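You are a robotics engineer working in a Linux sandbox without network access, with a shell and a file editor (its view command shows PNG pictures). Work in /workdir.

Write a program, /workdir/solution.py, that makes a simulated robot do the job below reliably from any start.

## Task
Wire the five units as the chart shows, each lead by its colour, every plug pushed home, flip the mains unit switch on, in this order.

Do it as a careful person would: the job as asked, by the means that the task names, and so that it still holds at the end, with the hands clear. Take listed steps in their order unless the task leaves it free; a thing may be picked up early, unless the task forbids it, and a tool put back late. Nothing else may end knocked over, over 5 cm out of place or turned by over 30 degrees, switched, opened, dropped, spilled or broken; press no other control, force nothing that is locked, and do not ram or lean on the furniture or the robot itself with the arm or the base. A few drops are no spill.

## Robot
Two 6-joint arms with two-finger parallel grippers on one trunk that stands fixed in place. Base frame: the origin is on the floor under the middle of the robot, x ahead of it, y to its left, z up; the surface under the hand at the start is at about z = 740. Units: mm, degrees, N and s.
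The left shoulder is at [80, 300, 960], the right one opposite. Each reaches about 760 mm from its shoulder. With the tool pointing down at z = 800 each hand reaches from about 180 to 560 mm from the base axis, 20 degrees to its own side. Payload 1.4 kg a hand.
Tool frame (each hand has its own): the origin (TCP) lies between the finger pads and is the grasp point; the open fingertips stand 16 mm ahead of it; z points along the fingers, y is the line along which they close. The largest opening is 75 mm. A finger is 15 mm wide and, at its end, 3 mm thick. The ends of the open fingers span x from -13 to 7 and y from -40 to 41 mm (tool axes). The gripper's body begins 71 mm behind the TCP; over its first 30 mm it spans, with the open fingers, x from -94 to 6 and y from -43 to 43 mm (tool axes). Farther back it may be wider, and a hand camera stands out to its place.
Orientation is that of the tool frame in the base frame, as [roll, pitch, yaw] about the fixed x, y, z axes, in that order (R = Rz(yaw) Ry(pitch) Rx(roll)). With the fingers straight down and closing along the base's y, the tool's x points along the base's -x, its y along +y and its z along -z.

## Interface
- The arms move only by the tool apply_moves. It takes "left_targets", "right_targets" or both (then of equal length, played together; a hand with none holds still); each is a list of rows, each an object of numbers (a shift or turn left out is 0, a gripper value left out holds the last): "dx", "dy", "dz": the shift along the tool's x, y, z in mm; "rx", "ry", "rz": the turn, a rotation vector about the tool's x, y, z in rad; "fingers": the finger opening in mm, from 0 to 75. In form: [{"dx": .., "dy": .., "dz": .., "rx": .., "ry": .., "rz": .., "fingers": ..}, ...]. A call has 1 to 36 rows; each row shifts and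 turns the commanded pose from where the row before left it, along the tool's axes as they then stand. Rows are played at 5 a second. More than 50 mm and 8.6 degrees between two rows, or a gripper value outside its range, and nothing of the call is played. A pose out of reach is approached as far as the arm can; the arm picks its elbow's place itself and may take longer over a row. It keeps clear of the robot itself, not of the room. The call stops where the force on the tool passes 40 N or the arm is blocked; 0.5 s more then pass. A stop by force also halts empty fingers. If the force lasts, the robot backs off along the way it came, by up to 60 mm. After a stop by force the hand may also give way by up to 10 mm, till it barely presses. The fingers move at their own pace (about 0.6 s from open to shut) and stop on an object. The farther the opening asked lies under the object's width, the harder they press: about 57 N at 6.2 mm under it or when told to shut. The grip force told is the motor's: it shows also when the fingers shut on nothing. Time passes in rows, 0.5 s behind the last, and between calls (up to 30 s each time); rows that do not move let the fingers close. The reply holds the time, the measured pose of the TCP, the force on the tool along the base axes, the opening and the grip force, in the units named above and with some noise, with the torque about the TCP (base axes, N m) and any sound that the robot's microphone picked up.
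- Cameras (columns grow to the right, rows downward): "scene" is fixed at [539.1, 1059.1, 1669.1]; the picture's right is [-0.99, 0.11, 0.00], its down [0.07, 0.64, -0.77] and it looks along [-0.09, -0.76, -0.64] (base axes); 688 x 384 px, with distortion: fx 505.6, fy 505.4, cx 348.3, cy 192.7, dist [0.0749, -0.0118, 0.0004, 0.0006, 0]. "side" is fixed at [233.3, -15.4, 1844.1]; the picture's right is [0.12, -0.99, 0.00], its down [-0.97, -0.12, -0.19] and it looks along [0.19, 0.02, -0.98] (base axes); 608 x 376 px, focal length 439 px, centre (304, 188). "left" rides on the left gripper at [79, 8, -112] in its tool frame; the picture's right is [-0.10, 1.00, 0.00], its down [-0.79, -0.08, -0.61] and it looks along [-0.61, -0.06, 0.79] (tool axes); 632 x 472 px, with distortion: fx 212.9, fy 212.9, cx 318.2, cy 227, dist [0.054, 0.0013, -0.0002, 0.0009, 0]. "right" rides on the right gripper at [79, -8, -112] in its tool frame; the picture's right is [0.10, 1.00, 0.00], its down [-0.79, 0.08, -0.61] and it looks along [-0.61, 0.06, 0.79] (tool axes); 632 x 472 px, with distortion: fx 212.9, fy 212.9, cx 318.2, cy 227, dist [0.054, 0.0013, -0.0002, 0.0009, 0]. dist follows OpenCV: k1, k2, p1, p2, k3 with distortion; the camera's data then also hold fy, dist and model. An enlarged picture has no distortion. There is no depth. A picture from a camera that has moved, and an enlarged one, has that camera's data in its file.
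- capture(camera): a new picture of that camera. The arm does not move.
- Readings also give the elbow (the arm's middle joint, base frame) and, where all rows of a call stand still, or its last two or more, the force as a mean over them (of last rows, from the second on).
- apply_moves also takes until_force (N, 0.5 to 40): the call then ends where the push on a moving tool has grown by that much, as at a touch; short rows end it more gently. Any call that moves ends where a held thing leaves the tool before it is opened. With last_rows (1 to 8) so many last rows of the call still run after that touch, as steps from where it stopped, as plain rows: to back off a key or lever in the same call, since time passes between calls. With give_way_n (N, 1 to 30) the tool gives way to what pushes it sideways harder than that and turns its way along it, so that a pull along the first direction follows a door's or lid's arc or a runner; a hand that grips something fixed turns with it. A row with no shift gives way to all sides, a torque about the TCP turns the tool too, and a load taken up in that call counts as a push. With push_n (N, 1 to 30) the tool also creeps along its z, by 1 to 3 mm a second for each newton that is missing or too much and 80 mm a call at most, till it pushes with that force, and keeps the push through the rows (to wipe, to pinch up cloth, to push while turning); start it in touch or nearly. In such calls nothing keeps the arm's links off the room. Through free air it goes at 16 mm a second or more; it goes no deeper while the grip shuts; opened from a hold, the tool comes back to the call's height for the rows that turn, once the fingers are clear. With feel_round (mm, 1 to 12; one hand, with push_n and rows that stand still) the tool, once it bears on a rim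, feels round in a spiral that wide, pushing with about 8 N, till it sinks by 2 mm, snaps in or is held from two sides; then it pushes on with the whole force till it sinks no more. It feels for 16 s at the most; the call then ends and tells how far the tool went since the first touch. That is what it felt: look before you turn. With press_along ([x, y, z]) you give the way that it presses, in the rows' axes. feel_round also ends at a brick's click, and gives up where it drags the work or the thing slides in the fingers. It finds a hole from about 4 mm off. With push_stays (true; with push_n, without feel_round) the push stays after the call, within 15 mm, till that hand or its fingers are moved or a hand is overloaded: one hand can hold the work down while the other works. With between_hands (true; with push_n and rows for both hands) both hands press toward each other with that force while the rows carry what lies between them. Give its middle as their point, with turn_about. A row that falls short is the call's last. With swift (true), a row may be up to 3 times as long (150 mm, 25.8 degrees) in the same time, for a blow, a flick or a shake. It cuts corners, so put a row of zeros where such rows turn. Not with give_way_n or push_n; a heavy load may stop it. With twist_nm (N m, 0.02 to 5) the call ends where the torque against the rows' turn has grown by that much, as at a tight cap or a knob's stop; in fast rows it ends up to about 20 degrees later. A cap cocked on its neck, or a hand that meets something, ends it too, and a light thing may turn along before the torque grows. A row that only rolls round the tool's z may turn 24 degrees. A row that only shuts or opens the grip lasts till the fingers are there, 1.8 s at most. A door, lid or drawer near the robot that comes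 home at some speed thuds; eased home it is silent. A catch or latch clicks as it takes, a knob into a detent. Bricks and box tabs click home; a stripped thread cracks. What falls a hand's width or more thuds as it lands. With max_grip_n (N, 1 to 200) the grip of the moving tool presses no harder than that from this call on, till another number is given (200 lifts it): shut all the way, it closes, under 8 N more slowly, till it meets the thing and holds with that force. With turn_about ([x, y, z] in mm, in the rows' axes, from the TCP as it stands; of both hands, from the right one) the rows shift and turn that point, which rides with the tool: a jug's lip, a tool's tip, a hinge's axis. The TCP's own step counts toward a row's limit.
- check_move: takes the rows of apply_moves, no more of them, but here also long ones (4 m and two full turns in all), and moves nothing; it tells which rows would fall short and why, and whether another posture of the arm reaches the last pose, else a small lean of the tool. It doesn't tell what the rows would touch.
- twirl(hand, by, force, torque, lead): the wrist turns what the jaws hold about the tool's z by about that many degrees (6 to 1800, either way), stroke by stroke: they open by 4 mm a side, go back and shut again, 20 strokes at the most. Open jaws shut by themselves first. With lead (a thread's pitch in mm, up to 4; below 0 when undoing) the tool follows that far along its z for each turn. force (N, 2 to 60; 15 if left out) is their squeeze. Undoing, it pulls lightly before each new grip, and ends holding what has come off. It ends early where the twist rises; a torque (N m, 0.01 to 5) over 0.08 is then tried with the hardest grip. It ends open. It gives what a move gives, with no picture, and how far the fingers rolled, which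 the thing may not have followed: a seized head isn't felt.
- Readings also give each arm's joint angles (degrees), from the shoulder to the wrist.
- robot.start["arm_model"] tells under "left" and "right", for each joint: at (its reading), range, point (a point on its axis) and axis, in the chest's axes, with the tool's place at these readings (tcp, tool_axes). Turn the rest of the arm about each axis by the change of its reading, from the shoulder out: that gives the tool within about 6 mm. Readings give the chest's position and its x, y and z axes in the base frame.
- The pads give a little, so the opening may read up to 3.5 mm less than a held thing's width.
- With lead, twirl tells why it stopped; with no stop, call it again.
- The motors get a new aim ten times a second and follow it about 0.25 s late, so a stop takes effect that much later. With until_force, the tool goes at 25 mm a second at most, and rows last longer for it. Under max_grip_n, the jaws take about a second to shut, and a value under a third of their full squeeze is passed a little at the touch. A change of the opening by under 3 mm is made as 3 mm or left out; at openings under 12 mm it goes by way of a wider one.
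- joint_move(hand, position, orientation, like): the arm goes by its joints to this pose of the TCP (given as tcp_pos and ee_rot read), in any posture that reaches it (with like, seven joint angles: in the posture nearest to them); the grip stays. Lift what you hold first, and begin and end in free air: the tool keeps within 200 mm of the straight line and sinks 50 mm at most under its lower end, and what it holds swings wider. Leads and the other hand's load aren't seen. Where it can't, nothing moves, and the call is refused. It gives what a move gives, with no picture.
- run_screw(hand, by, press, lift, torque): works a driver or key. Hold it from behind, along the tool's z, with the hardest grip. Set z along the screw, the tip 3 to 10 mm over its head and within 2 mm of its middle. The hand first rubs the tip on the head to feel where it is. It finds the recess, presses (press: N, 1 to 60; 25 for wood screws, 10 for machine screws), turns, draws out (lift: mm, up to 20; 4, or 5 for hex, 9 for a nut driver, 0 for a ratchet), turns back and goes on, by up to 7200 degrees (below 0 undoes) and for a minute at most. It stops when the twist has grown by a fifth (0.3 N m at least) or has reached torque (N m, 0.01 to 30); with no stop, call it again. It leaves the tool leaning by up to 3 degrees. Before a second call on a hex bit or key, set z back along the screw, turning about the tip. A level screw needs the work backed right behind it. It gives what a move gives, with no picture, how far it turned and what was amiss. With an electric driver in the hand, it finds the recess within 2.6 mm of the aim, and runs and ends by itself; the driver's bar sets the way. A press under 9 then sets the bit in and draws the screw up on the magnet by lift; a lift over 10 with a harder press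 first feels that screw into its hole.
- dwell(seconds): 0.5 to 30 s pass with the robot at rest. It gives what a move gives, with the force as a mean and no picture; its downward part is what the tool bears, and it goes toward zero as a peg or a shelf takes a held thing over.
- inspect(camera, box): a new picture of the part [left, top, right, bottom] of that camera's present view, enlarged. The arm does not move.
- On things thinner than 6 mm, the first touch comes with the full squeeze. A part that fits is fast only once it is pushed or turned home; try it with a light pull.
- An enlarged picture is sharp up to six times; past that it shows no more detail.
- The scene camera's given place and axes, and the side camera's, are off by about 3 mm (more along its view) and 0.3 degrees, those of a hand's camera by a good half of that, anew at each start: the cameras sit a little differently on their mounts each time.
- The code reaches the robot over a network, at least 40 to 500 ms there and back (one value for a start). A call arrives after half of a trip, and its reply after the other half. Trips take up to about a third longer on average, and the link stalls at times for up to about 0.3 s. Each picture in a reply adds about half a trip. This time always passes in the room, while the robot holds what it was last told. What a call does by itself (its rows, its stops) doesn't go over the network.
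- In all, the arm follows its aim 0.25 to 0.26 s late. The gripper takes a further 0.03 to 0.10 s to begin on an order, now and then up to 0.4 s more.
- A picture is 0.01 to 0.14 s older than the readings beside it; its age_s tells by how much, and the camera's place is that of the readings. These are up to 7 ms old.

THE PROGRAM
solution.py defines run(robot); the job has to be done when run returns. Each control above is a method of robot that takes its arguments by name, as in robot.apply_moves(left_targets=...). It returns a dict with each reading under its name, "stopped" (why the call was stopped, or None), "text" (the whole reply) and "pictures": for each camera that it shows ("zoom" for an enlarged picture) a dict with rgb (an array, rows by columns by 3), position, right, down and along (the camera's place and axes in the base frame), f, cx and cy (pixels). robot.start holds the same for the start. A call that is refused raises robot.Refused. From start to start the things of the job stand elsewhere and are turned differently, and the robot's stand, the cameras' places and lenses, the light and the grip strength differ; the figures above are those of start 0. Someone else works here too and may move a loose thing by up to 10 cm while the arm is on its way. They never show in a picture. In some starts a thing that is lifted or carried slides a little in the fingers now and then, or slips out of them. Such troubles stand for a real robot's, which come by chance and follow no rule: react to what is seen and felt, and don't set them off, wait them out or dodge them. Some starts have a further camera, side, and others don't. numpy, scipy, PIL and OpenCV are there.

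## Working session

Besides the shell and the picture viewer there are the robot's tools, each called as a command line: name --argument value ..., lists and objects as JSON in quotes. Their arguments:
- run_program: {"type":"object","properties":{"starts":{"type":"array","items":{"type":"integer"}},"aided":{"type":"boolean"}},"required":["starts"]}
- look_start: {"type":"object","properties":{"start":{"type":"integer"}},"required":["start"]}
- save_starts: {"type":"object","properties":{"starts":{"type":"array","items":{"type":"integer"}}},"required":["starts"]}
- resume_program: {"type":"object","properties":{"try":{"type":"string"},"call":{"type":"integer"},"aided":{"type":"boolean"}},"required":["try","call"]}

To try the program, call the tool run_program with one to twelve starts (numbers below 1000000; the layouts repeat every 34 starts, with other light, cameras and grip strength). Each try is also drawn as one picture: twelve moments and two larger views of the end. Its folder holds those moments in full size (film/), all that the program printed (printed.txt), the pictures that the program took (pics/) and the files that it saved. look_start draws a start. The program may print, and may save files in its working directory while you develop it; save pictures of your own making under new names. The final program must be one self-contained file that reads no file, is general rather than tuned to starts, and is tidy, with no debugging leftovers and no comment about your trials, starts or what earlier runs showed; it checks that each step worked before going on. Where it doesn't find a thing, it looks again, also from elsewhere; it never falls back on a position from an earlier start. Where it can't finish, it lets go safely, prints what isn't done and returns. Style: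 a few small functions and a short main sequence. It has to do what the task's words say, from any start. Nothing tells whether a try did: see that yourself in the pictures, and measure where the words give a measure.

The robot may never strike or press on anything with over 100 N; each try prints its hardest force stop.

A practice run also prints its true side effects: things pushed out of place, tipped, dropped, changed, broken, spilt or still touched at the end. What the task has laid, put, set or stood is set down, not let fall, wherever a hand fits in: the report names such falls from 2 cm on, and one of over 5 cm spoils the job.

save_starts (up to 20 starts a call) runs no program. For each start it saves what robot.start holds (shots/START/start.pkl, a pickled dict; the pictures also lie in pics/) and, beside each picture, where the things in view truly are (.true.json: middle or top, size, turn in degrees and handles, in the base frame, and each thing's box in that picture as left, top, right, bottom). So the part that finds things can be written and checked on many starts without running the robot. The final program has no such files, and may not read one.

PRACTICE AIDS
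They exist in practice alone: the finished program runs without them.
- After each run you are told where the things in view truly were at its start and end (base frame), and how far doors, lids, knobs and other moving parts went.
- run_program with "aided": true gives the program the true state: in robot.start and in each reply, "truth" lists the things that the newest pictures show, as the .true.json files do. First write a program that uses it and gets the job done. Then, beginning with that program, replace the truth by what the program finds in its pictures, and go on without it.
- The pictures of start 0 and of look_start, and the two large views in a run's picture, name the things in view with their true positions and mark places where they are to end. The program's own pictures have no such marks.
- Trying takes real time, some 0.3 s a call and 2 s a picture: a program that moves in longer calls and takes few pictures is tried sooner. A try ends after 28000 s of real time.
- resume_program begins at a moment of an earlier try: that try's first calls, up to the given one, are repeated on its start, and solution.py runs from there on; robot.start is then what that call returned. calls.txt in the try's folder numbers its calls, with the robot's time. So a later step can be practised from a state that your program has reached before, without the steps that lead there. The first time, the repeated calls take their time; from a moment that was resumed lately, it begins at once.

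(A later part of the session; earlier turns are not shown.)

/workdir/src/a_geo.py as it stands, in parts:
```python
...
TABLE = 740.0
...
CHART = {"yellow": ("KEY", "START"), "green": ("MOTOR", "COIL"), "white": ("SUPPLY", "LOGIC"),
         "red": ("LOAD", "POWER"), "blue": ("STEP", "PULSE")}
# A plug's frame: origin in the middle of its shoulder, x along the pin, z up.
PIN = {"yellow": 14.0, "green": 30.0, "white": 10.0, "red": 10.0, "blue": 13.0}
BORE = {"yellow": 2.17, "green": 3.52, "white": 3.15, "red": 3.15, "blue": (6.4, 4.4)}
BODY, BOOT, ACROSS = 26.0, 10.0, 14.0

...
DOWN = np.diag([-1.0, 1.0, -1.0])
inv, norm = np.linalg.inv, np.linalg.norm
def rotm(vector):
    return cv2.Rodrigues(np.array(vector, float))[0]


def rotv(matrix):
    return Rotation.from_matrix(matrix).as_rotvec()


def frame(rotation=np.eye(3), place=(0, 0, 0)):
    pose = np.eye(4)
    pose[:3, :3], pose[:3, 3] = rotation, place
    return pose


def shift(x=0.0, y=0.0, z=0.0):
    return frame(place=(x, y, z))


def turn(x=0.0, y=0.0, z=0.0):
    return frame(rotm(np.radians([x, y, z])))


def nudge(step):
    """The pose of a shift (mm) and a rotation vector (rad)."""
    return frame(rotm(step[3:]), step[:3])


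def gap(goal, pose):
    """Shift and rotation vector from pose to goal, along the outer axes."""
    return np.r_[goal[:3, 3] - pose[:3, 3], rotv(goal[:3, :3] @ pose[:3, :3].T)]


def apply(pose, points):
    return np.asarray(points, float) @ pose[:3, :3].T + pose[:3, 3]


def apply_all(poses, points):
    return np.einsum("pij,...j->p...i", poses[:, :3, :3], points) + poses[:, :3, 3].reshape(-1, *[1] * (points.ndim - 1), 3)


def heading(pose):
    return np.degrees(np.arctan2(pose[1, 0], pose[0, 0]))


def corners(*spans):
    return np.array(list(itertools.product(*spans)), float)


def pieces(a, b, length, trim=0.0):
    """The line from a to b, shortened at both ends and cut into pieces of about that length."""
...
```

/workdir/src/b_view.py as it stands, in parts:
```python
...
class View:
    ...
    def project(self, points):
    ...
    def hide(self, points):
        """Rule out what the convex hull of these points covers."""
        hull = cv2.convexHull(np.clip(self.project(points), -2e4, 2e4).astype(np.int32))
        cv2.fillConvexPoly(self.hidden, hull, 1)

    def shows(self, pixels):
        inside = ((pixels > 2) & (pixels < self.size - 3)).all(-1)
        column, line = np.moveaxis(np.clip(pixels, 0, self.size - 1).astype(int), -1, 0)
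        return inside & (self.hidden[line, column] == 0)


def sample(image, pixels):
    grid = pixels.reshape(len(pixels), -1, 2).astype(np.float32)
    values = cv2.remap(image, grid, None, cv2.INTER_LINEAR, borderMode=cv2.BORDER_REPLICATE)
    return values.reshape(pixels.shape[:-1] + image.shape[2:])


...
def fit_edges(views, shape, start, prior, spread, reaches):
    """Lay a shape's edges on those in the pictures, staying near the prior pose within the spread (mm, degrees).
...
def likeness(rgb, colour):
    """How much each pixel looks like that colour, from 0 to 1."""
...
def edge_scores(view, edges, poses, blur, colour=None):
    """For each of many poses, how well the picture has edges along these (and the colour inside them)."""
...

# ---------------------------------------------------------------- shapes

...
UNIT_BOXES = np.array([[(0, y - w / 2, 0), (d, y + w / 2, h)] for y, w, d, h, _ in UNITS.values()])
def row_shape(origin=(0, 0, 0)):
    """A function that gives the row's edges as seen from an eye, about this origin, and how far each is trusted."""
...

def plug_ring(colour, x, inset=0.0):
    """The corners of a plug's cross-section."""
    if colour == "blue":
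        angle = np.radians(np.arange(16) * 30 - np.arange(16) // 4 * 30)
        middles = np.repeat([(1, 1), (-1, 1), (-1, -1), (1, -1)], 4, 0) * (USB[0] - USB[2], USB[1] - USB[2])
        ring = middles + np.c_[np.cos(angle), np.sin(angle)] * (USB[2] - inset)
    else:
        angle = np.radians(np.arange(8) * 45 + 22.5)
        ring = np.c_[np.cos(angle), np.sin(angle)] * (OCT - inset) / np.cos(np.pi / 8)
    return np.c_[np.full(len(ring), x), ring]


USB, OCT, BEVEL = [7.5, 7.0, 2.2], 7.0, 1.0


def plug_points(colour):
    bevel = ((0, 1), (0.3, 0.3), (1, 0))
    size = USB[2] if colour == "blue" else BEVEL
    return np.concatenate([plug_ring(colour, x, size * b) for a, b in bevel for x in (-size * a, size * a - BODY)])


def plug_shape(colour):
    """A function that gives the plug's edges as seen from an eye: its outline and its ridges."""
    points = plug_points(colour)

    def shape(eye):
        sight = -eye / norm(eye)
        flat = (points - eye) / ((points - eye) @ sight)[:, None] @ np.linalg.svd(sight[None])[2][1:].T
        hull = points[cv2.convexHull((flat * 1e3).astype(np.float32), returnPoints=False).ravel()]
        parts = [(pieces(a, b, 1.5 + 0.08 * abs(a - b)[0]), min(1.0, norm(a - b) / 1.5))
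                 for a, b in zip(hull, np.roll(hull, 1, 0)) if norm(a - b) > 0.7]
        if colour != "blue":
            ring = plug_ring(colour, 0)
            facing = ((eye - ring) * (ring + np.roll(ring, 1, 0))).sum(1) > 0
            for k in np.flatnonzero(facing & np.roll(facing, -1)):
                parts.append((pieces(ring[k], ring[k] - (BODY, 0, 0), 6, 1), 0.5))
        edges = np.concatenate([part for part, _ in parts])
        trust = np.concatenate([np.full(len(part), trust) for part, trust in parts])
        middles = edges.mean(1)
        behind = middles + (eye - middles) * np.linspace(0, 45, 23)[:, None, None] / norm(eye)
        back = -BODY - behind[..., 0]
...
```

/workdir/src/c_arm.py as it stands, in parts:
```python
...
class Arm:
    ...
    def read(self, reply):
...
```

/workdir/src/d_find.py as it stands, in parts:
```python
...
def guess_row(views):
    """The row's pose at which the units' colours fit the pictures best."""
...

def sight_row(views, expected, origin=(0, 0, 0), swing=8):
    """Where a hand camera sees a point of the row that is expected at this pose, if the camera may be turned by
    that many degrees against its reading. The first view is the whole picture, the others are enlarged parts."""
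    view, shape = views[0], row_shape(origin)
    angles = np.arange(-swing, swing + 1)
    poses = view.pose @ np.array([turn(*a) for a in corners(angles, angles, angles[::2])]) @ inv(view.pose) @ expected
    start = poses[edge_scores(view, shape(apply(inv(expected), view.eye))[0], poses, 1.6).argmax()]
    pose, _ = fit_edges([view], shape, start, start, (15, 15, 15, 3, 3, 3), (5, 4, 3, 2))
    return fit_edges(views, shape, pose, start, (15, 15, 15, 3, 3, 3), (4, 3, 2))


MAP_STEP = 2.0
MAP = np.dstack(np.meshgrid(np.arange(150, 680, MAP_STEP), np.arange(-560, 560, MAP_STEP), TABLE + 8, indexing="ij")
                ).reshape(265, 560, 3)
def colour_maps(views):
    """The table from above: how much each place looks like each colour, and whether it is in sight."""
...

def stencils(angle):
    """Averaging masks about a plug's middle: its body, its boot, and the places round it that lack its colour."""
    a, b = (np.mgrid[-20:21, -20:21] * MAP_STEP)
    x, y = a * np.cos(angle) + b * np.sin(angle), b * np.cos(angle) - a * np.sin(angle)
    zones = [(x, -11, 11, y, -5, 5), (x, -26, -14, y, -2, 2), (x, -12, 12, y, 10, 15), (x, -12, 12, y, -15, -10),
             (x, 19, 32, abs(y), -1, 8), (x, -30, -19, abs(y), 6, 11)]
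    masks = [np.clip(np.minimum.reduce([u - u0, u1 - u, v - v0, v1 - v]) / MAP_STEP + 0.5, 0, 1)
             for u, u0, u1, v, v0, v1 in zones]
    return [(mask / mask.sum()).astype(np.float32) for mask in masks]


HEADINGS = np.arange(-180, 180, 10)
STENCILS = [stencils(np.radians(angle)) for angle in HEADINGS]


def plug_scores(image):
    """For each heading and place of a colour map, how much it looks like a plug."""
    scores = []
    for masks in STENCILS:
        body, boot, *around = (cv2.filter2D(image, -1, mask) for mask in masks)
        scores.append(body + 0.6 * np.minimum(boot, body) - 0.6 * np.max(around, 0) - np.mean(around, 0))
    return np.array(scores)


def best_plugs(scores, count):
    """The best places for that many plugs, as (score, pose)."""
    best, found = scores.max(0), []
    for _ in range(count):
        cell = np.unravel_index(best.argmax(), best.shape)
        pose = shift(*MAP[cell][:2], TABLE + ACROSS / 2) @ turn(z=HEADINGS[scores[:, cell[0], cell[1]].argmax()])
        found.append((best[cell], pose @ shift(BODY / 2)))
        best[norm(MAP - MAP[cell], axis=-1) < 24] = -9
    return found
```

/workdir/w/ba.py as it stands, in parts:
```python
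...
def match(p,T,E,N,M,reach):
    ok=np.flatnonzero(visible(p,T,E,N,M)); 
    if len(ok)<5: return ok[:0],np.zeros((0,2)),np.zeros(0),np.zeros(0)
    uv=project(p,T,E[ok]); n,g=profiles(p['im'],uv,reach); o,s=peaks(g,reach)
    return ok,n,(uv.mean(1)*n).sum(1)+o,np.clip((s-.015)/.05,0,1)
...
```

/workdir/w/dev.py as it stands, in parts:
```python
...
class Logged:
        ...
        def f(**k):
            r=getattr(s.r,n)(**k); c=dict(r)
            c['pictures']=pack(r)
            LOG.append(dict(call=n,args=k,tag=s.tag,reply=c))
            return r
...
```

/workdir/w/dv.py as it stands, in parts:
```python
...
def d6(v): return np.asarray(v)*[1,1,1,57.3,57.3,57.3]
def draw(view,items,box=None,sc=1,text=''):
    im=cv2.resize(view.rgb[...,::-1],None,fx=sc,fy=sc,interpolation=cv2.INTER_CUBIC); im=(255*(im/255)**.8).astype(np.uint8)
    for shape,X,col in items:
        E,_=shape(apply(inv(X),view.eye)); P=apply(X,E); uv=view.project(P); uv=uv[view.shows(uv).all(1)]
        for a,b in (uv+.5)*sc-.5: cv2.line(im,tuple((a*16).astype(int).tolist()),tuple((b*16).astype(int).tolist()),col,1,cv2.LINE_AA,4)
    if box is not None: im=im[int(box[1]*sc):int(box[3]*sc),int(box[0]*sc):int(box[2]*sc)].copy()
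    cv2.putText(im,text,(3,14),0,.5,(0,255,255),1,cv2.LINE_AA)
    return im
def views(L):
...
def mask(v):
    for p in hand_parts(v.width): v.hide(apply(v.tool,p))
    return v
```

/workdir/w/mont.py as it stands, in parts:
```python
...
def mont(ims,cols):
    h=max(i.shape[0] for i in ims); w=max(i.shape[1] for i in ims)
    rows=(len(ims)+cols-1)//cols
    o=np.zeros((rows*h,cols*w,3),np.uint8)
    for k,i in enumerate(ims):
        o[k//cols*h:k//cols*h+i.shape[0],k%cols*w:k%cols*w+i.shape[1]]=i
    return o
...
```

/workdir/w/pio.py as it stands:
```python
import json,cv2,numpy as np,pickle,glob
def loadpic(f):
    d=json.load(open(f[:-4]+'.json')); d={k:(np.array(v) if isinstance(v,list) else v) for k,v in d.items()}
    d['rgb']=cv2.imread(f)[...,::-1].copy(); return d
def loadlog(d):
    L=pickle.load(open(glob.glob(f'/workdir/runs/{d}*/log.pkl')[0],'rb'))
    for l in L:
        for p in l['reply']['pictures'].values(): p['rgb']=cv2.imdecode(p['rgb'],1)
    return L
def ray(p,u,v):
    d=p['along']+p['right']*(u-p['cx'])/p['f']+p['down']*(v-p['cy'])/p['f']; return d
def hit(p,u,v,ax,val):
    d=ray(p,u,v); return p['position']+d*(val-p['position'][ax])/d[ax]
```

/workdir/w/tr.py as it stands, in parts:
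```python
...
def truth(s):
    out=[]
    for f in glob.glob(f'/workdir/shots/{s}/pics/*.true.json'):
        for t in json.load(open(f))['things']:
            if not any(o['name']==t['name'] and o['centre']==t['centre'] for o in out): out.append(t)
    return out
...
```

```bash
cd /workdir && cat > w/t.py <<'E'
from dv import *
import time
for s in (1,3,7,11,18,30):
    L=loadlog(f'012_start{s}'); V=[mask(v) for v in views(L)]
    sw=[t for t in truth(s) if 'switch' in t['name']][0]['centre']; R=shift(sw[0]-47.3,sw[1]-8.5,740); t=time.time()
    X=guess_row([V[0],V[4]]); print(s,np.r_[(X-R)[:2,3],heading(X)].round(0))
    for vs in(V[0:2],V[4:6]):
        Y,sh=sight_row(vs,R); e=apply(R@inv(Y),vs[0].eye)-vs[0].eye
        Z,sh2=sight_row(vs,X); Z,sh3=sight_row(vs,Z,swing=2)
        print('   cam err',e,np.degrees(rotv((R@inv(Y))[:3,:3])),round(sh,2),' from guess',d6(gap(Z,Y)),round(sh2,2),round(sh3,2),round(time.time()-t,1))
E
python3 w/t.py
```

```text
1 [ 2. -5. -0.]
   cam err [-1.09 -4.56  4.1 ] [1.24 0.01 1.61] 0.97  from guess [ 0. -0. -0. -0.  0. -0.] 0.97 0.97 1.7
   cam err [6.91 5.23 7.64] [-1.26  1.23 -1.04] 0.97  from guess [-0.    0.    0.01  0.02 -0.02  0.02] 0.97 0.97 3.0
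3 [17.  3.  2.]
   cam err [2.2  3.93 5.78] [ 0.26 -0.03 -2.23] 0.96  from guess [ 0.04 -0.   -0.01  0.   -0.05 -0.  ] 0.96 0.96 1.5
   cam err [-5.23  1.78 -1.45] [ 0.53  0.35 -0.76] 0.8  from guess [ 2.8   0.18 -0.72 -0.18 -1.52 -0.76] 0.97 0.97 2.7
7 [33.  9. -5.]
   cam err [ 4.87 -1.42  7.12] [-0.27  0.19  0.89] 0.95  from guess [ 0.06 -0.   -0.01  0.   -0.07 -0.  ] 0.89 0.95 1.6
   cam err [11.96 -3.08 13.49] [-1.93  4.39  1.5 ] 0.97  from guess [13.03 -3.72 -8.31 -4.65 -1.49 -5.75] 0.56 0.63 2.8
11 [ 2. -5. -0.]
   cam err [-1.09 -4.56  4.1 ] [1.24 0.01 1.61] 0.97  from guess [ 0. -0. -0. -0.  0. -0.] 0.97 0.97 1.6
   cam err [6.91 5.23 7.64] [-1.26  1.23 -1.04] 0.97  from guess [-0.    0.    0.01  0.02 -0.02  0.02] 0.97 0.97 2.9
18 [17. -8.  0.]
   cam err [ 5.09 -1.52  6.86] [-0.76  1.67  2.22] 0.96  from guess [ 0.84  0.01 -0.58  0.26 -0.39  0.26] 0.69 0.9 1.6
   cam err [  8.73 -12.37  -0.6 ] [ 1.14 -0.07  3.64] 0.63  from guess [-2.9   1.2  -1.65  0.33 -0.24  2.15] 0.96 0.96 2.9
30 [17.  3.  2.]
   cam err [2.2  3.93 5.78] [ 0.26 -0.03 -2.23] 0.96  from guess [ 0.04 -0.   -0.01  0.   -0.05 -0.  ] 0.96 0.96 1.7
   cam err [-5.23  1.78 -1.45] [ 0.53  0.35 -0.76] 0.8  from guess [ 2.8   0.18 -0.72 -0.18 -1.52 -0.76] 0.97 0.97 3.1
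```

```bash
cd /workdir && python3 - <<'E'
s=open('src/d_find.py').read()
a=s.index('def sight_row'); b=s.index('MAP_STEP =')
s=s[:a]+'''def sight_row(views, expected, origin=(0, 0, 0)):
    """Where a hand camera sees the row's point that is expected at this pose, and the share of edges that match.

    The first view is the whole picture, the others are enlarged parts. The camera may be some degrees and
    millimetres off its reading."""
    view, shape, spread = views[0], row_shape(origin), (15, 15, 15, 3, 3, 3)
    edges = shape(apply(inv(expected), view.eye))[0]
    edges = edges[view.shows(view.project(apply(expected, edges))).any(1)][::2]
    best, sight = (expected, 0.0), expected[:3, 3] - view.eye
    for far in (0, -0.05, 0.05, -0.1, 0.1) if len(edges) > 8 else ():
        poses = view.pose @ SWINGS @ inv(view.pose) @ shift(*far * sight) @ expected
        pose = poses[edge_scores(view, edges, poses, 1.6).argmax()]
        for reaches in ((7, 5, 4, 3), (5, 3, 2)):
            pose, share = fit_edges([view], shape, pose, pose, spread, reaches)
        best = max(best, (pose, share), key=lambda fit: fit[1])
        if best[1] > 0.9:
            break
    return fit_edges(views, shape, best[0], best[0], spread, (4, 3, 2))


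SWINGS = np.array([turn(*angles) for angles in corners(range(-9, 10), range(-9, 10), range(-8, 9, 2))])


'''+s[b:]
open('src/d_find.py','w').write(s)
s=open('w/pio.py').read()
s=s.replace("glob.glob(f'/workdir/runs/{d}*/log.pkl')[0]","(glob.glob(f'/workdir/runs/{d}/log.pkl') or glob.glob(f'/workdir/runs/{d}*/log.pkl'))[0]")
open('w/pio.py','w').write(s)
E
cat > w/t.py <<'E'
from dv import *
import time
ims=[]
for s in (1,3,7,11,18,30):
    L=loadlog(f'012_start{s}'); V=[mask(v) for v in views(L)]; TR=truth(s)
    sw=[t for t in TR if 'switch' in t['name']][0]['centre']; R=shift(sw[0]-47.3,sw[1]-8.5,740); t=time.time()
    X=guess_row([V[0],V[4]]); print(s,np.r_[(X-R)[:2,3],heading(X)].round(0)); S={c:[] for c in CHART}; M=[]
    for vs in(V[0:2],V[4:6]):
        Y,sh=sight_row(vs,X); C=R@inv(Y)
        print('   tcp err',apply(C,vs[0].tool[:3,3])-vs[0].tool[:3,3],np.degrees(rotv(C[:3,:3])),round(sh,2),round(time.time()-t,1))
        for v in vs:
            v.pose=C@v.pose; v.eye=v.pose[:3,3]
            for lo,hi in UNIT_BOXES: v.hide(apply(R,corners(*zip(lo-(1,1,0),hi+(1,1,1)))))
        maps,seen=colour_maps(vs); side=1 if vs[0].hand=='left' else -1
        for c in CHART: S[c].append(np.where(MAP[...,1]*side>-70,plug_scores(maps[c]),-1))
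        M.append(sum(maps[c][...,None]*col for c,col in zip(CHART,np.array([(0,255,255),(0,255,0),(255,255,255),(0,0,255),(255,60,0)])))+(~seen[...,None])*60)
    im=np.clip(np.where(MAP[...,1:2]>0,M[0],M[1]),0,255).astype(np.uint8)[::-1,::-1]; ims.append(im)
    for c in CHART:
        o=''
        for sc,P in best_plugs(np.max(S[c],0),3):
            tt=min((t for t in TR if t['name']==c+' plug'),key=lambda t:norm(t['centre']-P[:3,3]))
            Q=shift(*tt['centre'])@turn(z=tt['yaw']+90)@shift(tt['size'][2]/2-PIN[c]); e=inv(Q)@P
            o+=f'  {sc:.2f} ({e[0,3]:4.0f} {e[1,3]:4.0f} {heading(e):4.0f})'
        print('     ',c.ljust(6),o)
    print(round(time.time()-t,1))
cv2.imwrite('/workdir/w/m.png',mont(ims,2))
E
python3 w/t.py
```

```text
1 [ 9. 28.  2.]
   tcp err [1.54 1.93 3.01] [ 1.14  0.44 -1.25] 0.96 0.8
   tcp err [ 5.17 -1.07  0.35] [-1.23  2.88 -3.68] 0.97 8.2
      yellow   1.51 (   3   -2   -2)  1.43 (  -0    2   -2)  1.02 (-104   -8 -172)
      green    1.58 (   3   -2    2)  1.55 (   3    3    2)  0.73 ( -47   -1 -168)
      white    1.55 (   4    1    3)  1.38 (   5    1    3)  0.91 ( -83  -11  -17)
      red      1.58 (  -1    1   -1)  1.56 (   2   -3   -1)  0.74 ( -71    4  179)
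      blue     1.54 (  -2    0   -3)  1.35 (   0   -2   -3)  0.74 ( -49    3   27)
15.5
3 [65.  0.  6.]
   tcp err [1.54 7.04 3.58] [ 3.29  3.32 -4.81] 0.95 1.1
   tcp err [-86.74  21.6   14.38] [-6.33 -2.9  -3.11] 0.68 10.2
      yellow   1.53 (  11  -34   -4)  1.37 (   4   -0    6)  1.26 (  -6    2   -5)
      green    1.49 (  -3   29   -7)  1.47 (   1    3    3)  1.38 (  20  -38    3)
      white    1.47 (   2    1    5)  1.39 (   5   -2   -4)  0.88 ( 491   -8   -5)
      red      1.59 (  23  -63   -1)  1.57 ( -11   37  -10)  1.53 (  -1    1    0)
      blue     1.44 (  12  -53    0)  1.33 (  -3    1    0)  0.96 (  83  346   60)
17.7
7 [33.  9. -5.]
   tcp err [ 4.84 -0.29  6.99] [-0.27  0.23  0.89] 0.95 0.9
   tcp err [ 4.74 -3.8   6.13] [-1.93  4.5   1.51] 0.97 10.2
      yellow   1.45 (   4   -1   -1)  1.43 (   5    3    2)  1.06 ( -75  -10   -8)
      green    1.55 (   3   -3    1)  1.54 (   4    0   -5)  0.77 ( -46    0 -175)
      white    1.53 (   4   -0    1)  1.28 ( 185 -254  161)  1.21 (   4   -5  -10)
      red      1.57 (   4   -1   -0)  1.56 (   2    2   -3)  0.91 ( -49    2 -173)
      blue     1.54 (  -2   -0    4)  1.50 (   1    3    4)  0.71 (-110  -15  -16)
17.5
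11 [ 2. -5. -0.]
   tcp err [-0.91  0.3   3.93] [1.24 0.01 1.61] 0.97 0.8
   tcp err [5.07 1.5  5.48] [-1.29  1.26 -1.06] 0.97 8.2
      yellow   1.57 ( -22   -2 -177)  1.57 ( -24    2  179)  0.86 (  26    6    9)
      green    1.56 (   3    3   -2)  1.55 (   2    1    8)  0.66 ( -48    4  178)
      white    1.53 (   3    4    3)  1.52 (   3   -2   -1)  1.09 ( 334  -59  -11)
      red      1.58 (   3   -4   -1)  1.56 (  -0   -0   -1)  0.79 ( -85   17  149)
      blue     1.55 (   1    1   -3)  1.51 (   0   -3   -3)  0.70 (-105  -13  -13)
15.3
18 [17. -8.  0.]
   tcp err [-8.7  -5.77 -4.42] [-0.57 -1.22  4.08] 0.64 2.5
   tcp err [2.83 2.17 3.61] [0.81 0.19 1.5 ] 0.96 10.1
      yellow   1.50 (  -1   -2   -2)  1.47 (  -4    8   -2)  1.05 ( -74   -8   -2)
      green    1.58 (  -1   -1    3)  1.55 (   1    3    3)  0.76 ( -44   -2  -37)
      white    1.58 (   4    5    3)  1.56 (  -1    5    3)  1.07 ( -80   97   23)
      red      1.57 (   5    2   -3)  1.49 (   3    0    7)  0.77 ( -44   -2 -163)
      blue     1.58 (   3    4    2)  0.89 ( -46   -3 -178)  0.62 ( -51    2   22)
17.2
30 [17.  3.  2.]
   tcp err [2.   0.38 5.97] [ 0.26  0.01 -2.23] 0.96 0.8
   tcp err [ 1.86 -2.93  3.63] [0.74 1.92 0.06] 0.96 8.8
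      yellow   1.39 (   3   -3   -1)  1.35 (   4    2   -1)  1.09 ( -93  -11 -161)
      green    1.54 (  -1    2    0)  1.54 (   1   -3    0)  0.79 ( -87   22  150)
      white    1.56 (   4   -2   -2)  1.02 ( 325 -134   18)  1.00 ( -11   93  168)
      red      1.59 (   4    0   -3)  1.55 (   2   -2   -3)  0.76 ( -46   -4 -163)
      blue     1.44 (  -3   -1    4)  0.71 ( -97  -16 -156)  0.71 ( -43    5   14)
16.5
```

View /workdir/w/m.png

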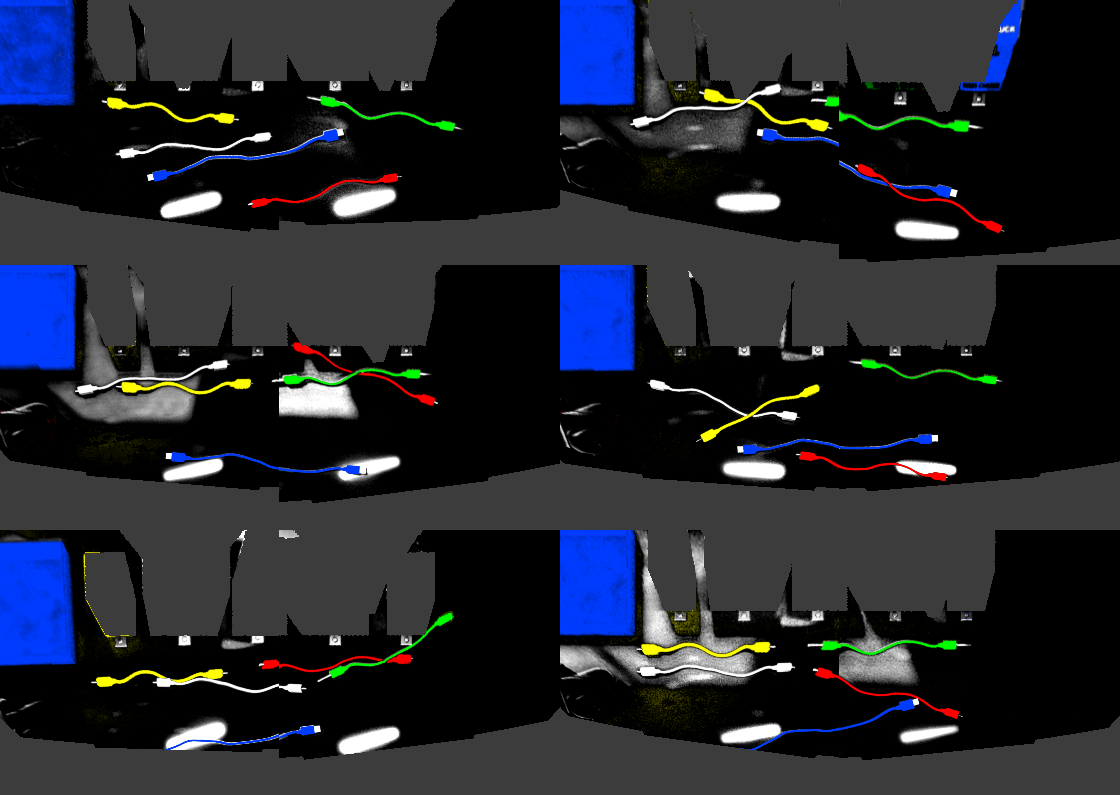

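```bash
cd /workdir && python3 - <<'E'
s=open('src/d_find.py').read()
a=s.index('def sight_row'); b=s.index('def stencils')
s=s[:a]+'''def sight_row(views, expected, origin=(0, 0, 0), doubt=10):
    """Where a hand camera sees the row's point that is expected at this pose, and the share of edges that match.

    The first view is the whole picture, the others are enlarged parts. The camera may be turned by some degrees
    against its reading, and the row may be off by the doubt (mm)."""
    view, shape, spread = views[0], row_shape(origin), (15, 15, 15, 3, 3, 3)
    edges = shape(apply(inv(expected), view.eye))[0]
    edges = edges[view.shows(view.project(apply(expected, edges))).any(1)][::2]
    best = expected, 0.0
    for attempt in range(1, 5) if len(edges) > 8 else ():
        pivot = frame(view.pose[:3, :3], view.eye + (expected[:3, 3] - view.eye) * 0.3)
        scatter = np.array([doubt, doubt, doubt, 3, 3, 3]) * (0.7 + 0.3 * attempt)
        pose = search(view, edges, expected, pivot, scatter, (3.5, 2.5, 1.8, 1.2))
        for reaches in ((6, 4, 3), (5, 3, 2)):
            pose, share = fit_edges([view], shape, pose, pose, spread, reaches)
        best = max(best, (pose, share), key=lambda fit: fit[1])
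        if best[1] > 0.88:
            break
    return fit_edges(views, shape, best[0], best[0], spread, (4, 3, 2))


MAP_STEP = 2.0
MAP = np.stack(np.broadcast_arrays(*np.ogrid[150:680:MAP_STEP, -560:560:MAP_STEP], TABLE + 8), -1)


def colour_maps(views):
    """The table from above: how much each place looks like each lead's colour, and whether it is in sight."""
    layers, seen = np.zeros(MAP.shape[:2] + (len(CHART) + 1,), np.float32), np.zeros(MAP.shape[:2], bool)
    for view in views:
        pixels = view.project(MAP)
        shown = view.shows(pixels)
        seen |= shown
        for k, image in enumerate([likeness(view.rgb, colour) for colour in CHART] + [view.tone.min(-1)]):
            layers[shown, k] = sample(cv2.GaussianBlur(image, (0, 0), 0.6), pixels)[shown]
    maps = dict(zip(CHART, np.moveaxis(layers, -1, 0).copy()))
    brighter = cv2.morphologyEx(layers[..., -1], cv2.MORPH_TOPHAT, cv2.getStructuringElement(cv2.MORPH_ELLIPSE, (13, 13)))
    maps["white"] *= np.clip(brighter / 0.25 - 0.4, 0, 1)  # not the table's sheen
    return maps, seen


'''+s[b:]
a=s.index('HEADINGS =')
s=s[:a]+'''HEADINGS = np.arange(-180, 180, 10)
STENCILS = np.array([stencils(np.radians(angle)) for angle in HEADINGS])


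def plug_candidates(image):
    """The places of a colour map that could be a plug, as (score, pose)."""
    cells = np.argwhere((cv2.blur(image, (5, 5)) > 0.5) & (cv2.blur(image, (19, 19)) < 0.7))
    patches = np.lib.stride_tricks.sliding_window_view(np.pad(image, 20), (41, 41))[tuple(cells.T)]
    body, boot, *around = np.tensordot(STENCILS, patches, ((2, 3), (1, 2))).transpose(1, 2, 0)
    scores = body + 0.6 * np.minimum(boot, body) - 0.6 * np.max(around, 0) - np.mean(around, 0)
    return [(score.max(), shift(*MAP[tuple(cell)][:2], TABLE + ACROSS / 2) @ turn(z=HEADINGS[score.argmax()])
             @ shift(BODY / 2)) for cell, score in zip(cells, scores) if score.max() > 0.8]


def middle(plug):
    return apply(plug, (-BODY / 2, 0, 0))


def best_plugs(candidates, count):
    """The best candidates that lie apart."""
    found = []
    for score, pose in sorted(candidates, key=lambda candidate: -candidate[0]):
        if len(found) < count and all(norm(middle(pose) - middle(other)) > 22 for _, other in found):
            found.append((score, pose))
    return found
'''
open('src/d_find.py','w').write(s)
s=open('src/b_view.py').read()
s=s.replace('''# ---------------------------------------------------------------- shapes''','''def search(view, edges, start, pivot, scatter, blurs, colour=None, count=2500):
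    """The best of many poses scattered about the start (mm and degrees, in the pivot's frame), ever more closely."""
    steps, scatter = np.zeros((1, 6)), np.r_[scatter[:3], np.radians(scatter[3:])]
    for stage, blur in enumerate(blurs):
        steps = steps[RANDOM.integers(len(steps), size=count)] + RANDOM.normal(size=(count, 6)) * scatter * 0.4 ** stage
        poses = pivot @ nudge(steps) @ inv(pivot) @ start
        unlikely = ((steps / scatter) ** 2).sum(1) * 0.002
        order = np.argsort(unlikely - edge_scores(view, edges, poses, blur, colour))
        steps = steps[order[:count // 50]]
    return poses[order[0]]


RANDOM = np.random.default_rng(0)


# ---------------------------------------------------------------- shapes''')
open('src/b_view.py','w').write(s)
s=open('src/a_geo.py').read()
s=s.replace('''    """The pose of a shift (mm) and a rotation vector (rad)."""
    return frame(rotm(step[3:]), step[:3])''','''    """The pose of a shift (mm) and a rotation vector (rad), or the poses of many."""
    poses = np.tile(np.eye(4), step.shape[:-1] + (1, 1))
    poses[..., :3, :3], poses[..., :3, 3] = Rotation.from_rotvec(step[..., 3:]).as_matrix(), step[..., :3]
    return poses''')
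a=s.index('def apply_all'); b=s.index('def heading')
s=s[:a]+'''def apply_all(poses, points):
    return np.moveaxis(np.tensordot(poses[:, :3], np.insert(points, 3, 1, -1), (2, -1)), 1, -1)


'''+s[b:]
open('src/a_geo.py','w').write(s)
s=open('w/t.py').read()
s=s.replace("sight_row(vs,X)","sight_row(vs,X,doubt=20)").replace("S[c].append(np.where(MAP[...,1]*side>-70,plug_scores(maps[c]),-1))","S[c]+=[k for k in plug_candidates(maps[c]) if k[1][1,3]*side>-70]").replace("np.max(S[c],0)","S[c]")
s=s.replace("        print('     ',c.ljust(6),o)","        if c=='white': print('     ',c.ljust(6),o)")
open('w/t.py','w').write(s)
E
python3 w/t.py
```

```text
1 [ 9. 28.  2.]
   tcp err [1.52 1.93 2.98] [ 1.14  0.43 -1.25] 0.95 1.0
   tcp err [ 5.16 -1.07  0.34] [-1.23  2.88 -3.68] 0.97 2.0
      white    1.60 (   4    1    3)  1.55 (   5    1    3)  1.28 ( 229 -145   13)
2.2
3 [65.  0.  6.]
   tcp err [1.71 7.06 3.75] [ 3.28  3.36 -4.82] 0.95 0.9
   tcp err [ 2.73 -2.87  5.63] [-1.58  3.71  2.41] 0.97 1.8
      white    1.57 (  -0    1    5)  1.55 (   5   -0   -4)  1.19 (-125  195  -14)
1.9
7 [33.  9. -5.]
   tcp err [ 4.83 -0.28  6.98] [-0.27  0.23  0.89] 0.95 0.9
   tcp err [ 4.74 -3.8   6.14] [-1.93  4.5   1.51] 0.97 1.9
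      white    1.57 (   4   -0    1)  1.57 (   5   -1   -0)  1.43 ( 187 -254  161)
2.1
11 [ 2. -5. -0.]
   tcp err [-0.91  0.3   3.93] [1.24 0.01 1.61] 0.97 1.0
   tcp err [5.17 1.33 5.44] [-1.27  1.26 -1.04] 0.97 2.0
      white    1.58 (   3   -2   -1)  1.55 (   3    4    3)  1.16 (-123 -125 -171)
2.1
18 [17. -8.  0.]
   tcp err [2.84 1.12 4.15] [-0.76  1.71  2.22] 0.96 1.0
   tcp err [2.84 2.03 3.49] [0.83 0.18 1.52] 0.96 2.0
      white    1.58 (   6   -1    3)  1.56 (   3    3    3)  1.22 ( -20  126   23)
2.2
30 [17.  3.  2.]
   tcp err [1.96 0.39 5.93] [ 0.26  0.   -2.23] 0.96 1.0
   tcp err [ 1.56 -2.66  3.55] [0.72 1.87 0.01] 0.97 2.0
      white    1.59 (   4   -2   -2)  1.59 (   5    0   -2)  1.26 ( 323 -137    8)
2.1
```

```bash
cd /workdir && cat > w/t.py <<'E'
from dv import *
L=loadlog('009'); V={v.i:v for v in views(L)}; ims=[]
for i,c in((10,'yellow'),(34,'yellow'),(54,'green'),(63,'green'),(90,'blue'),(105,'blue'),(114,'blue'),(138,'red')):
    z=V[i]; ps=plug_shape(c); P0=z.tool@inv(shift(-21,0,10)@turn(y=-38)@frame(DOWN))
    E,_=ps(apply(inv(P0),z.eye))
    poses=np.array([P0@shift(x,0,zz)@turn(y=a) for x,zz,a in corners(range(-8,9,2),range(-4,5),range(-12,13,3))])
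    B=poses[edge_scores(z,E,poses,3,c).argmax()]
    P,s2=fit_edges([z],ps,B,P0,(5,2,3,2,8,2),(10,6,4,3,3)); e=d6(gap(inv(P0)@P,np.eye(4)))
    ims.append(draw(z,[],(215,130,415,390),1.5,f'{i}')); ims.append(draw(z,[(ps,P,(255,0,255))],(215,130,415,390),1.5,f'{e[0]:.1f} {e[2]:.1f} {e[4]:.1f} {s2:.2f}'))
cv2.imwrite('/workdir/w/m.png',mont(ims,6))
E
python3 w/t.py
```

```text
(no output)
```

View /workdir/w/m.png

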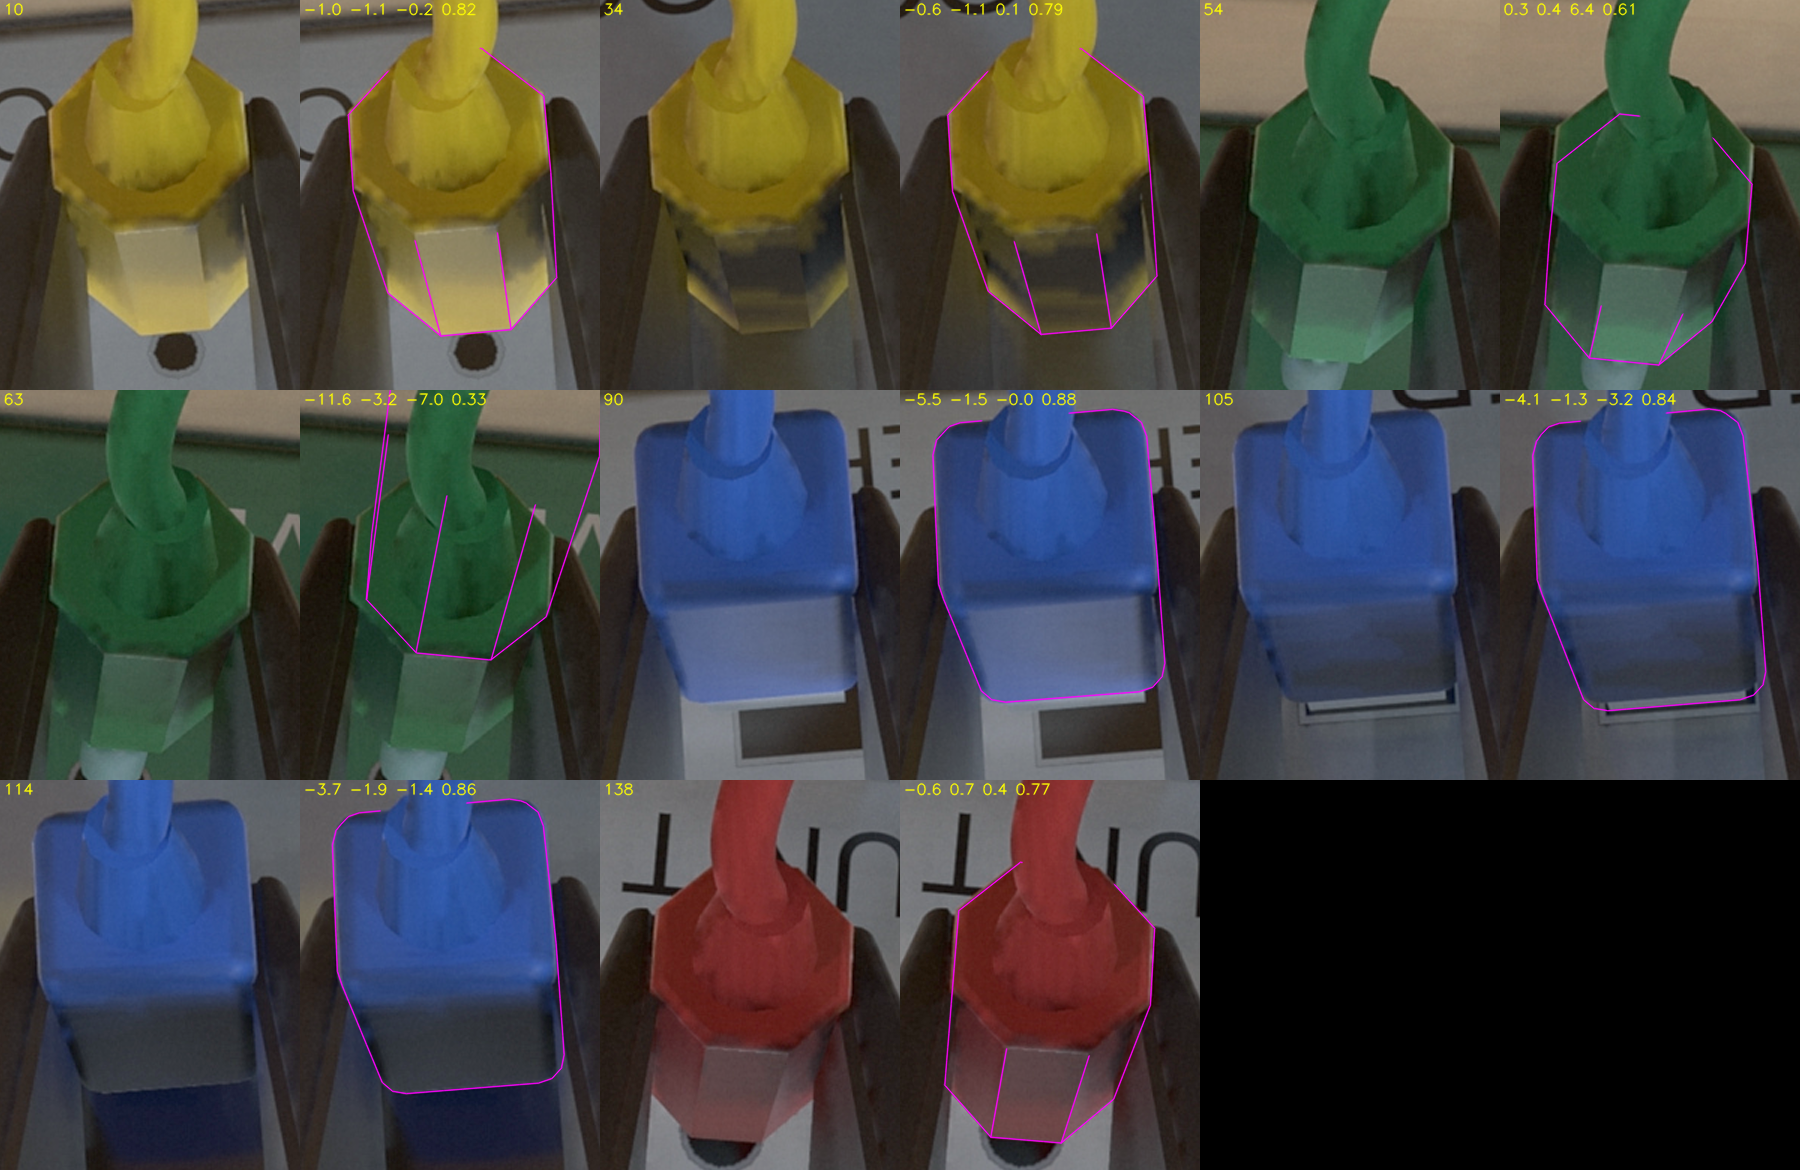

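```bash
cd /workdir && python3 - <<'E'
s=open('src/a_geo.py').read()
s=s.replace("""# A plug's frame: origin in the middle of its shoulder, x along the pin, z up.""","""# A plug's frame: origin in the middle of its body, x along the pin, z up.""")
s=s.replace("BODY, BOOT, ACROSS = 26.0, 10.0, 14.0","SHOULDER, BOOT, RADIUS = 13.0, 10.0, 7.0")
open('src/a_geo.py','w').write(s)
s=open('src/b_view.py').read()
a=s.index('def plug_ring'); 
s=s[:a]+'''def plug_ring(colour, x, inset=0.0):
    """The corners of a plug's cross-section: a rounded square for the blue one, else an octagon."""
    if colour == "blue":
        angle = np.radians(np.arange(16) * 30 - np.arange(16) // 4 * 30)
        middles = np.repeat([(1, 1), (-1, 1), (-1, -1), (1, -1)], 4, 0) * (5.3, 4.8)
        ring = middles + np.c_[np.cos(angle), np.sin(angle)] * (2.2 - inset)
    else:
        angle = np.radians(np.arange(8) * 45 + 22.5)
        ring = np.c_[np.cos(angle), np.sin(angle)] * (RADIUS - inset) / np.cos(np.pi / 8)
    return np.c_[np.full(len(ring), x), ring]


def plug_shape(colour):
    """A function that gives a plug's edges as seen from an eye, and how far each is trusted."""
    bevel = 2.2 if colour == "blue" else 1.0
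    points = np.concatenate([plug_ring(colour, end * (SHOULDER - bevel * back), bevel * inset)
                             for back, inset in ((0, 1), (0.3, 0.3), (1, 0)) for end in (1, -1)])

    def shape(eye):
        sight = -eye / norm(eye)
        flat = (points - eye) / ((points - eye) @ sight)[:, None] @ np.linalg.svd(sight[None])[2][1:].T
        hull = points[cv2.convexHull((flat * 1e3).astype(np.float32), returnPoints=False).ravel()]
        parts = [(pieces(a, b, 1.5 + 0.08 * abs(a - b)[0]), min(1.0, norm(a - b) / 1.5))
                 for a, b in zip(hull, np.roll(hull, 1, 0)) if norm(a - b) > 0.7]
        ring = plug_ring(colour, np.sign(eye[0]) * (SHOULDER - RIM * bevel))
        before = np.roll(ring, 1, 0)
        facing = np.cross(ring - before, (1, 0, 0)) @ eye > norm(ring - before, axis=1) * (RADIUS + 0.1 * norm(eye))
        for k in np.flatnonzero(facing & (norm(ring - before, axis=1) > 3)):
            if abs(sight[0]) > 0.4:
                parts.append((pieces(ring[k], before[k], 1.5, 0.5), 0.7))
            if facing[k - 1] and colour != "blue":
                parts.append((pieces(before[k], before[k] * (-1, 1, 1), 6, 1), 0.5))
        edges = np.concatenate([part for part, _ in parts])
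        trust = np.concatenate([np.full(len(part), trust) for part, trust in parts])
        path = edges.mean(1) - sight * np.linspace(0, 45, 23)[:, None, None]
        back, aside = -SHOULDER - path[..., 0], norm(path[..., 1:], axis=-1)
        covered = ((back > 0) & (back < BOOT + 6) & (aside < np.maximum(4.6 - 0.14 * back, 3))
                   | (path[..., 0] > SHOULDER) & (path[..., 0] < SHOULDER + PIN[colour]) & (aside < 4)).any(0)
        return edges[~covered], trust[~covered]
    return shape


RIM = 0.8


def hand_parts(opening):
    """Convex parts that enclose the fingers and the gripper's body, in the tool's frame."""
    parts = [corners((-94, 8), (-48, 48), (-66, -100)), corners((-78, -10), (-34, 34), (-100, -200))]
    for side in (1, -1):
        for outline in ([(7, 3.5, 17), (-7, 3.5, 17), (7, 10, -6), (-27, 10, -6)],
                        [(7, 10, -6), (-27, 10, -6), (7, 31, -52), (-75, 31, -52), (7, 31, -70)]):
            parts.append(np.array([(x, side * (opening / 2 + y * outer), z)
                                   for x, y, z in outline for outer in (0, 1)]))
    return parts
'''
open('src/b_view.py','w').write(s)
s=open('src/d_find.py').read()
s=s.replace('''TABLE + ACROSS / 2) @ turn(z=HEADINGS[score.argmax()])
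             @ shift(BODY / 2)) for cell''','''TABLE + RADIUS) @ turn(z=HEADINGS[score.argmax()]))
            for cell''')
s=s.replace('''def middle(plug):
    return apply(plug, (-BODY / 2, 0, 0))


''','').replace("norm(middle(pose) - middle(other))","apart(pose, other)")
s=s.replace('''MAP_STEP = 2.0''','''def sight_plug(view, colour, expected, scatter, held=False):
    """Where a close view shows a plug that is expected at this pose, and the share of its edges that match."""
    shape, scale = plug_shape(colour), view.f[0] / norm(expected[:3, 3] - view.eye)
    edges = shape(apply(inv(expected), view.eye))[0]
    blurs = scale * np.array((0.5, 0.35, 0.25, 0.18) if held else (1.5, 0.9, 0.55, 0.3))
    pose = search(view, edges, expected, expected, scatter, blurs, None if held else colour)
    return fit_edges([view], shape, pose, expected, scatter, (6, 4, 3, 3))


MAP_STEP = 2.0''')
open('src/d_find.py','w').write(s)
s=open('src/a_geo.py').read()
s=s.replace('''def heading(pose):''','''def apart(pose, other):
    return norm(pose[:3, 3] - other[:3, 3])


def heading(pose):''')
open('src/a_geo.py','w').write(s)
E
cat > w/t.py <<'E'
from dv import *
import time
rng=np.random.default_rng(1); G=shift(-8,0,10)@turn(y=-38)@frame(DOWN); ims=[]
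L=loadlog('009'); V={v.i:v for v in views(L)}
for i,c in((10,'yellow'),(25,'yellow'),(34,'yellow'),(54,'green'),(59,'green'),(63,'green'),(71,'green'),(90,'blue'),(105,'blue'),(114,'blue'),(138,'red'),(147,'red')):
    z=V[i]; P0=z.tool@inv(G); o=[]; t=time.time()
    for k in range(4):
        P,s=sight_plug(z,c,P0@nudge(rng.normal(size=6)*[2,.5,1,.01,.03,.01]),np.array((4,1.5,2.5,2,5,2)),True); e=d6(gap(inv(P0)@P,np.eye(4))); o.append('(%.1f %.1f %.1f %.2f)'%(e[0],e[2],e[4],s))
    print(i,c,*o,round(time.time()-t,1))
    ims.append(draw(z,[(plug_shape(c),P,(255,0,255))],(215,130,415,390),1.2,f'{i}'))
L=loadlog('008')
for z in views(L):
    if z.call=='inspect' and z.tag[1]=='above':
        c=z.tag[0]; P0=shift(z=-41)@z.tool@inv(G); o=[]; mask(z); t=time.time()
        for k in range(5):
            P,s=sight_plug(z,c,P0@nudge(rng.normal(size=6)*[6,6,3,.02,.02,.1]),np.array((10,10,5,3,3,8))); e=d6(gap(inv(P0)@P,np.eye(4))); o.append('(%.1f %.1f %.1f %.0f %.2f)'%(e[0],e[1],e[2],e[5],s))
        print(z.i,c,*o,round(time.time()-t,1))
        ims.append(draw(z,[(plug_shape(c),P,(255,0,255))],(215,100,415,360),1.2,f'{z.i}'))
cv2.imwrite('/workdir/w/m.png',mont(ims,6))
E
python3 w/t.py
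```

```text
10 yellow (1.9 -2.3 -2.0 0.81) (0.8 -1.9 -1.7 0.78) (2.0 -2.3 -2.0 0.83) (1.9 -2.3 -2.0 0.79) 1.5
25 yellow (1.6 -2.4 -1.5 0.80) (2.1 -2.5 -1.7 0.78) (1.8 -2.4 -1.6 0.77) (2.0 -2.5 -1.6 0.78) 1.3
34 yellow (1.1 -1.8 -0.9 0.69) (1.5 -1.9 -1.0 0.79) (0.5 -1.5 -0.6 0.77) (0.5 -1.6 -0.7 0.79) 1.3
54 green (0.3 0.5 -0.7 0.78) (0.3 0.5 -0.8 0.78) (0.4 0.5 -0.8 0.78) (0.4 0.4 -0.9 0.78) 1.3
59 green (-0.1 0.3 -0.7 0.83) (-0.2 0.3 -0.7 0.83) (-1.9 0.9 0.2 0.74) (-0.3 0.3 -0.7 0.81) 1.3
63 green (-0.0 0.8 -0.0 0.73) (-0.2 0.9 0.0 0.75) (-0.2 0.9 0.0 0.75) (-0.2 0.9 0.1 0.73) 1.4
71 green (-0.3 1.4 -14.2 0.76) (-1.5 1.6 -14.6 0.80) (-0.8 1.4 -15.2 0.84) (-2.5 -1.0 7.2 0.61) 1.3
90 blue (-5.8 -1.4 0.2 0.91) (-5.8 -1.4 0.1 0.87) (-5.7 -1.4 0.1 0.89) (-5.7 -1.4 0.1 0.89) 1.3
105 blue (-4.9 -2.1 -0.4 0.85) (-4.8 -2.1 -0.5 0.87) (-4.9 -2.1 -0.4 0.87) (-4.9 -2.1 -0.4 0.85) 1.3
114 blue (-3.9 -2.2 -1.3 0.83) (-3.7 -2.3 -1.4 0.83) (-4.1 -2.1 -1.1 0.84) (-3.8 -2.2 -1.4 0.85) 1.3
138 red (-1.8 1.2 0.9 0.77) (-0.1 0.6 -0.1 0.76) (-0.1 0.5 -0.1 0.75) (0.2 0.5 -0.1 0.77) 1.4
147 red (-0.2 0.3 -0.2 0.78) (-1.5 0.8 0.6 0.80) (-0.1 0.3 -0.2 0.80) (-0.2 0.3 -0.2 0.79) 1.4
4 blue (-7.0 -0.1 -2.3 -2 0.94) (-7.0 -0.1 -2.3 -2 0.94) (-7.0 -0.1 -2.3 -2 0.94) (-7.0 -0.1 -2.3 -2 0.94) (-7.0 -0.1 -2.3 -2 0.94) 2.4
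20 green (-0.6 -0.4 -1.5 1 0.92) (0.1 -0.3 -1.9 1 0.95) (-0.6 -0.4 -1.5 1 0.92) (0.2 -0.3 -2.0 1 0.95) (-0.1 -0.3 -1.8 1 0.95) 2.6
36 red (0.2 -2.2 1.2 1 0.96) (-0.3 -2.2 1.5 1 0.96) (-0.2 -2.2 1.4 1 0.96) (0.5 -2.2 1.1 1 0.94) (-0.3 -2.2 1.5 1 0.96) 2.6
52 white (4.0 -5.5 -2.7 -0 0.90) (1.2 -5.2 -0.6 -1 0.93) (1.2 -5.2 -0.6 -1 0.93) (1.3 -5.3 -0.7 -1 0.93) (1.2 -5.2 -0.6 -1 0.93) 2.6
68 yellow (3.5 -3.7 -5.4 -0 0.87) (-0.6 -3.3 -2.5 -2 0.94) (-0.5 -3.3 -2.6 -2 0.94) (-0.6 -3.3 -2.6 -2 0.95) (-0.5 -3.4 -2.6 -2 0.94) 2.6
```

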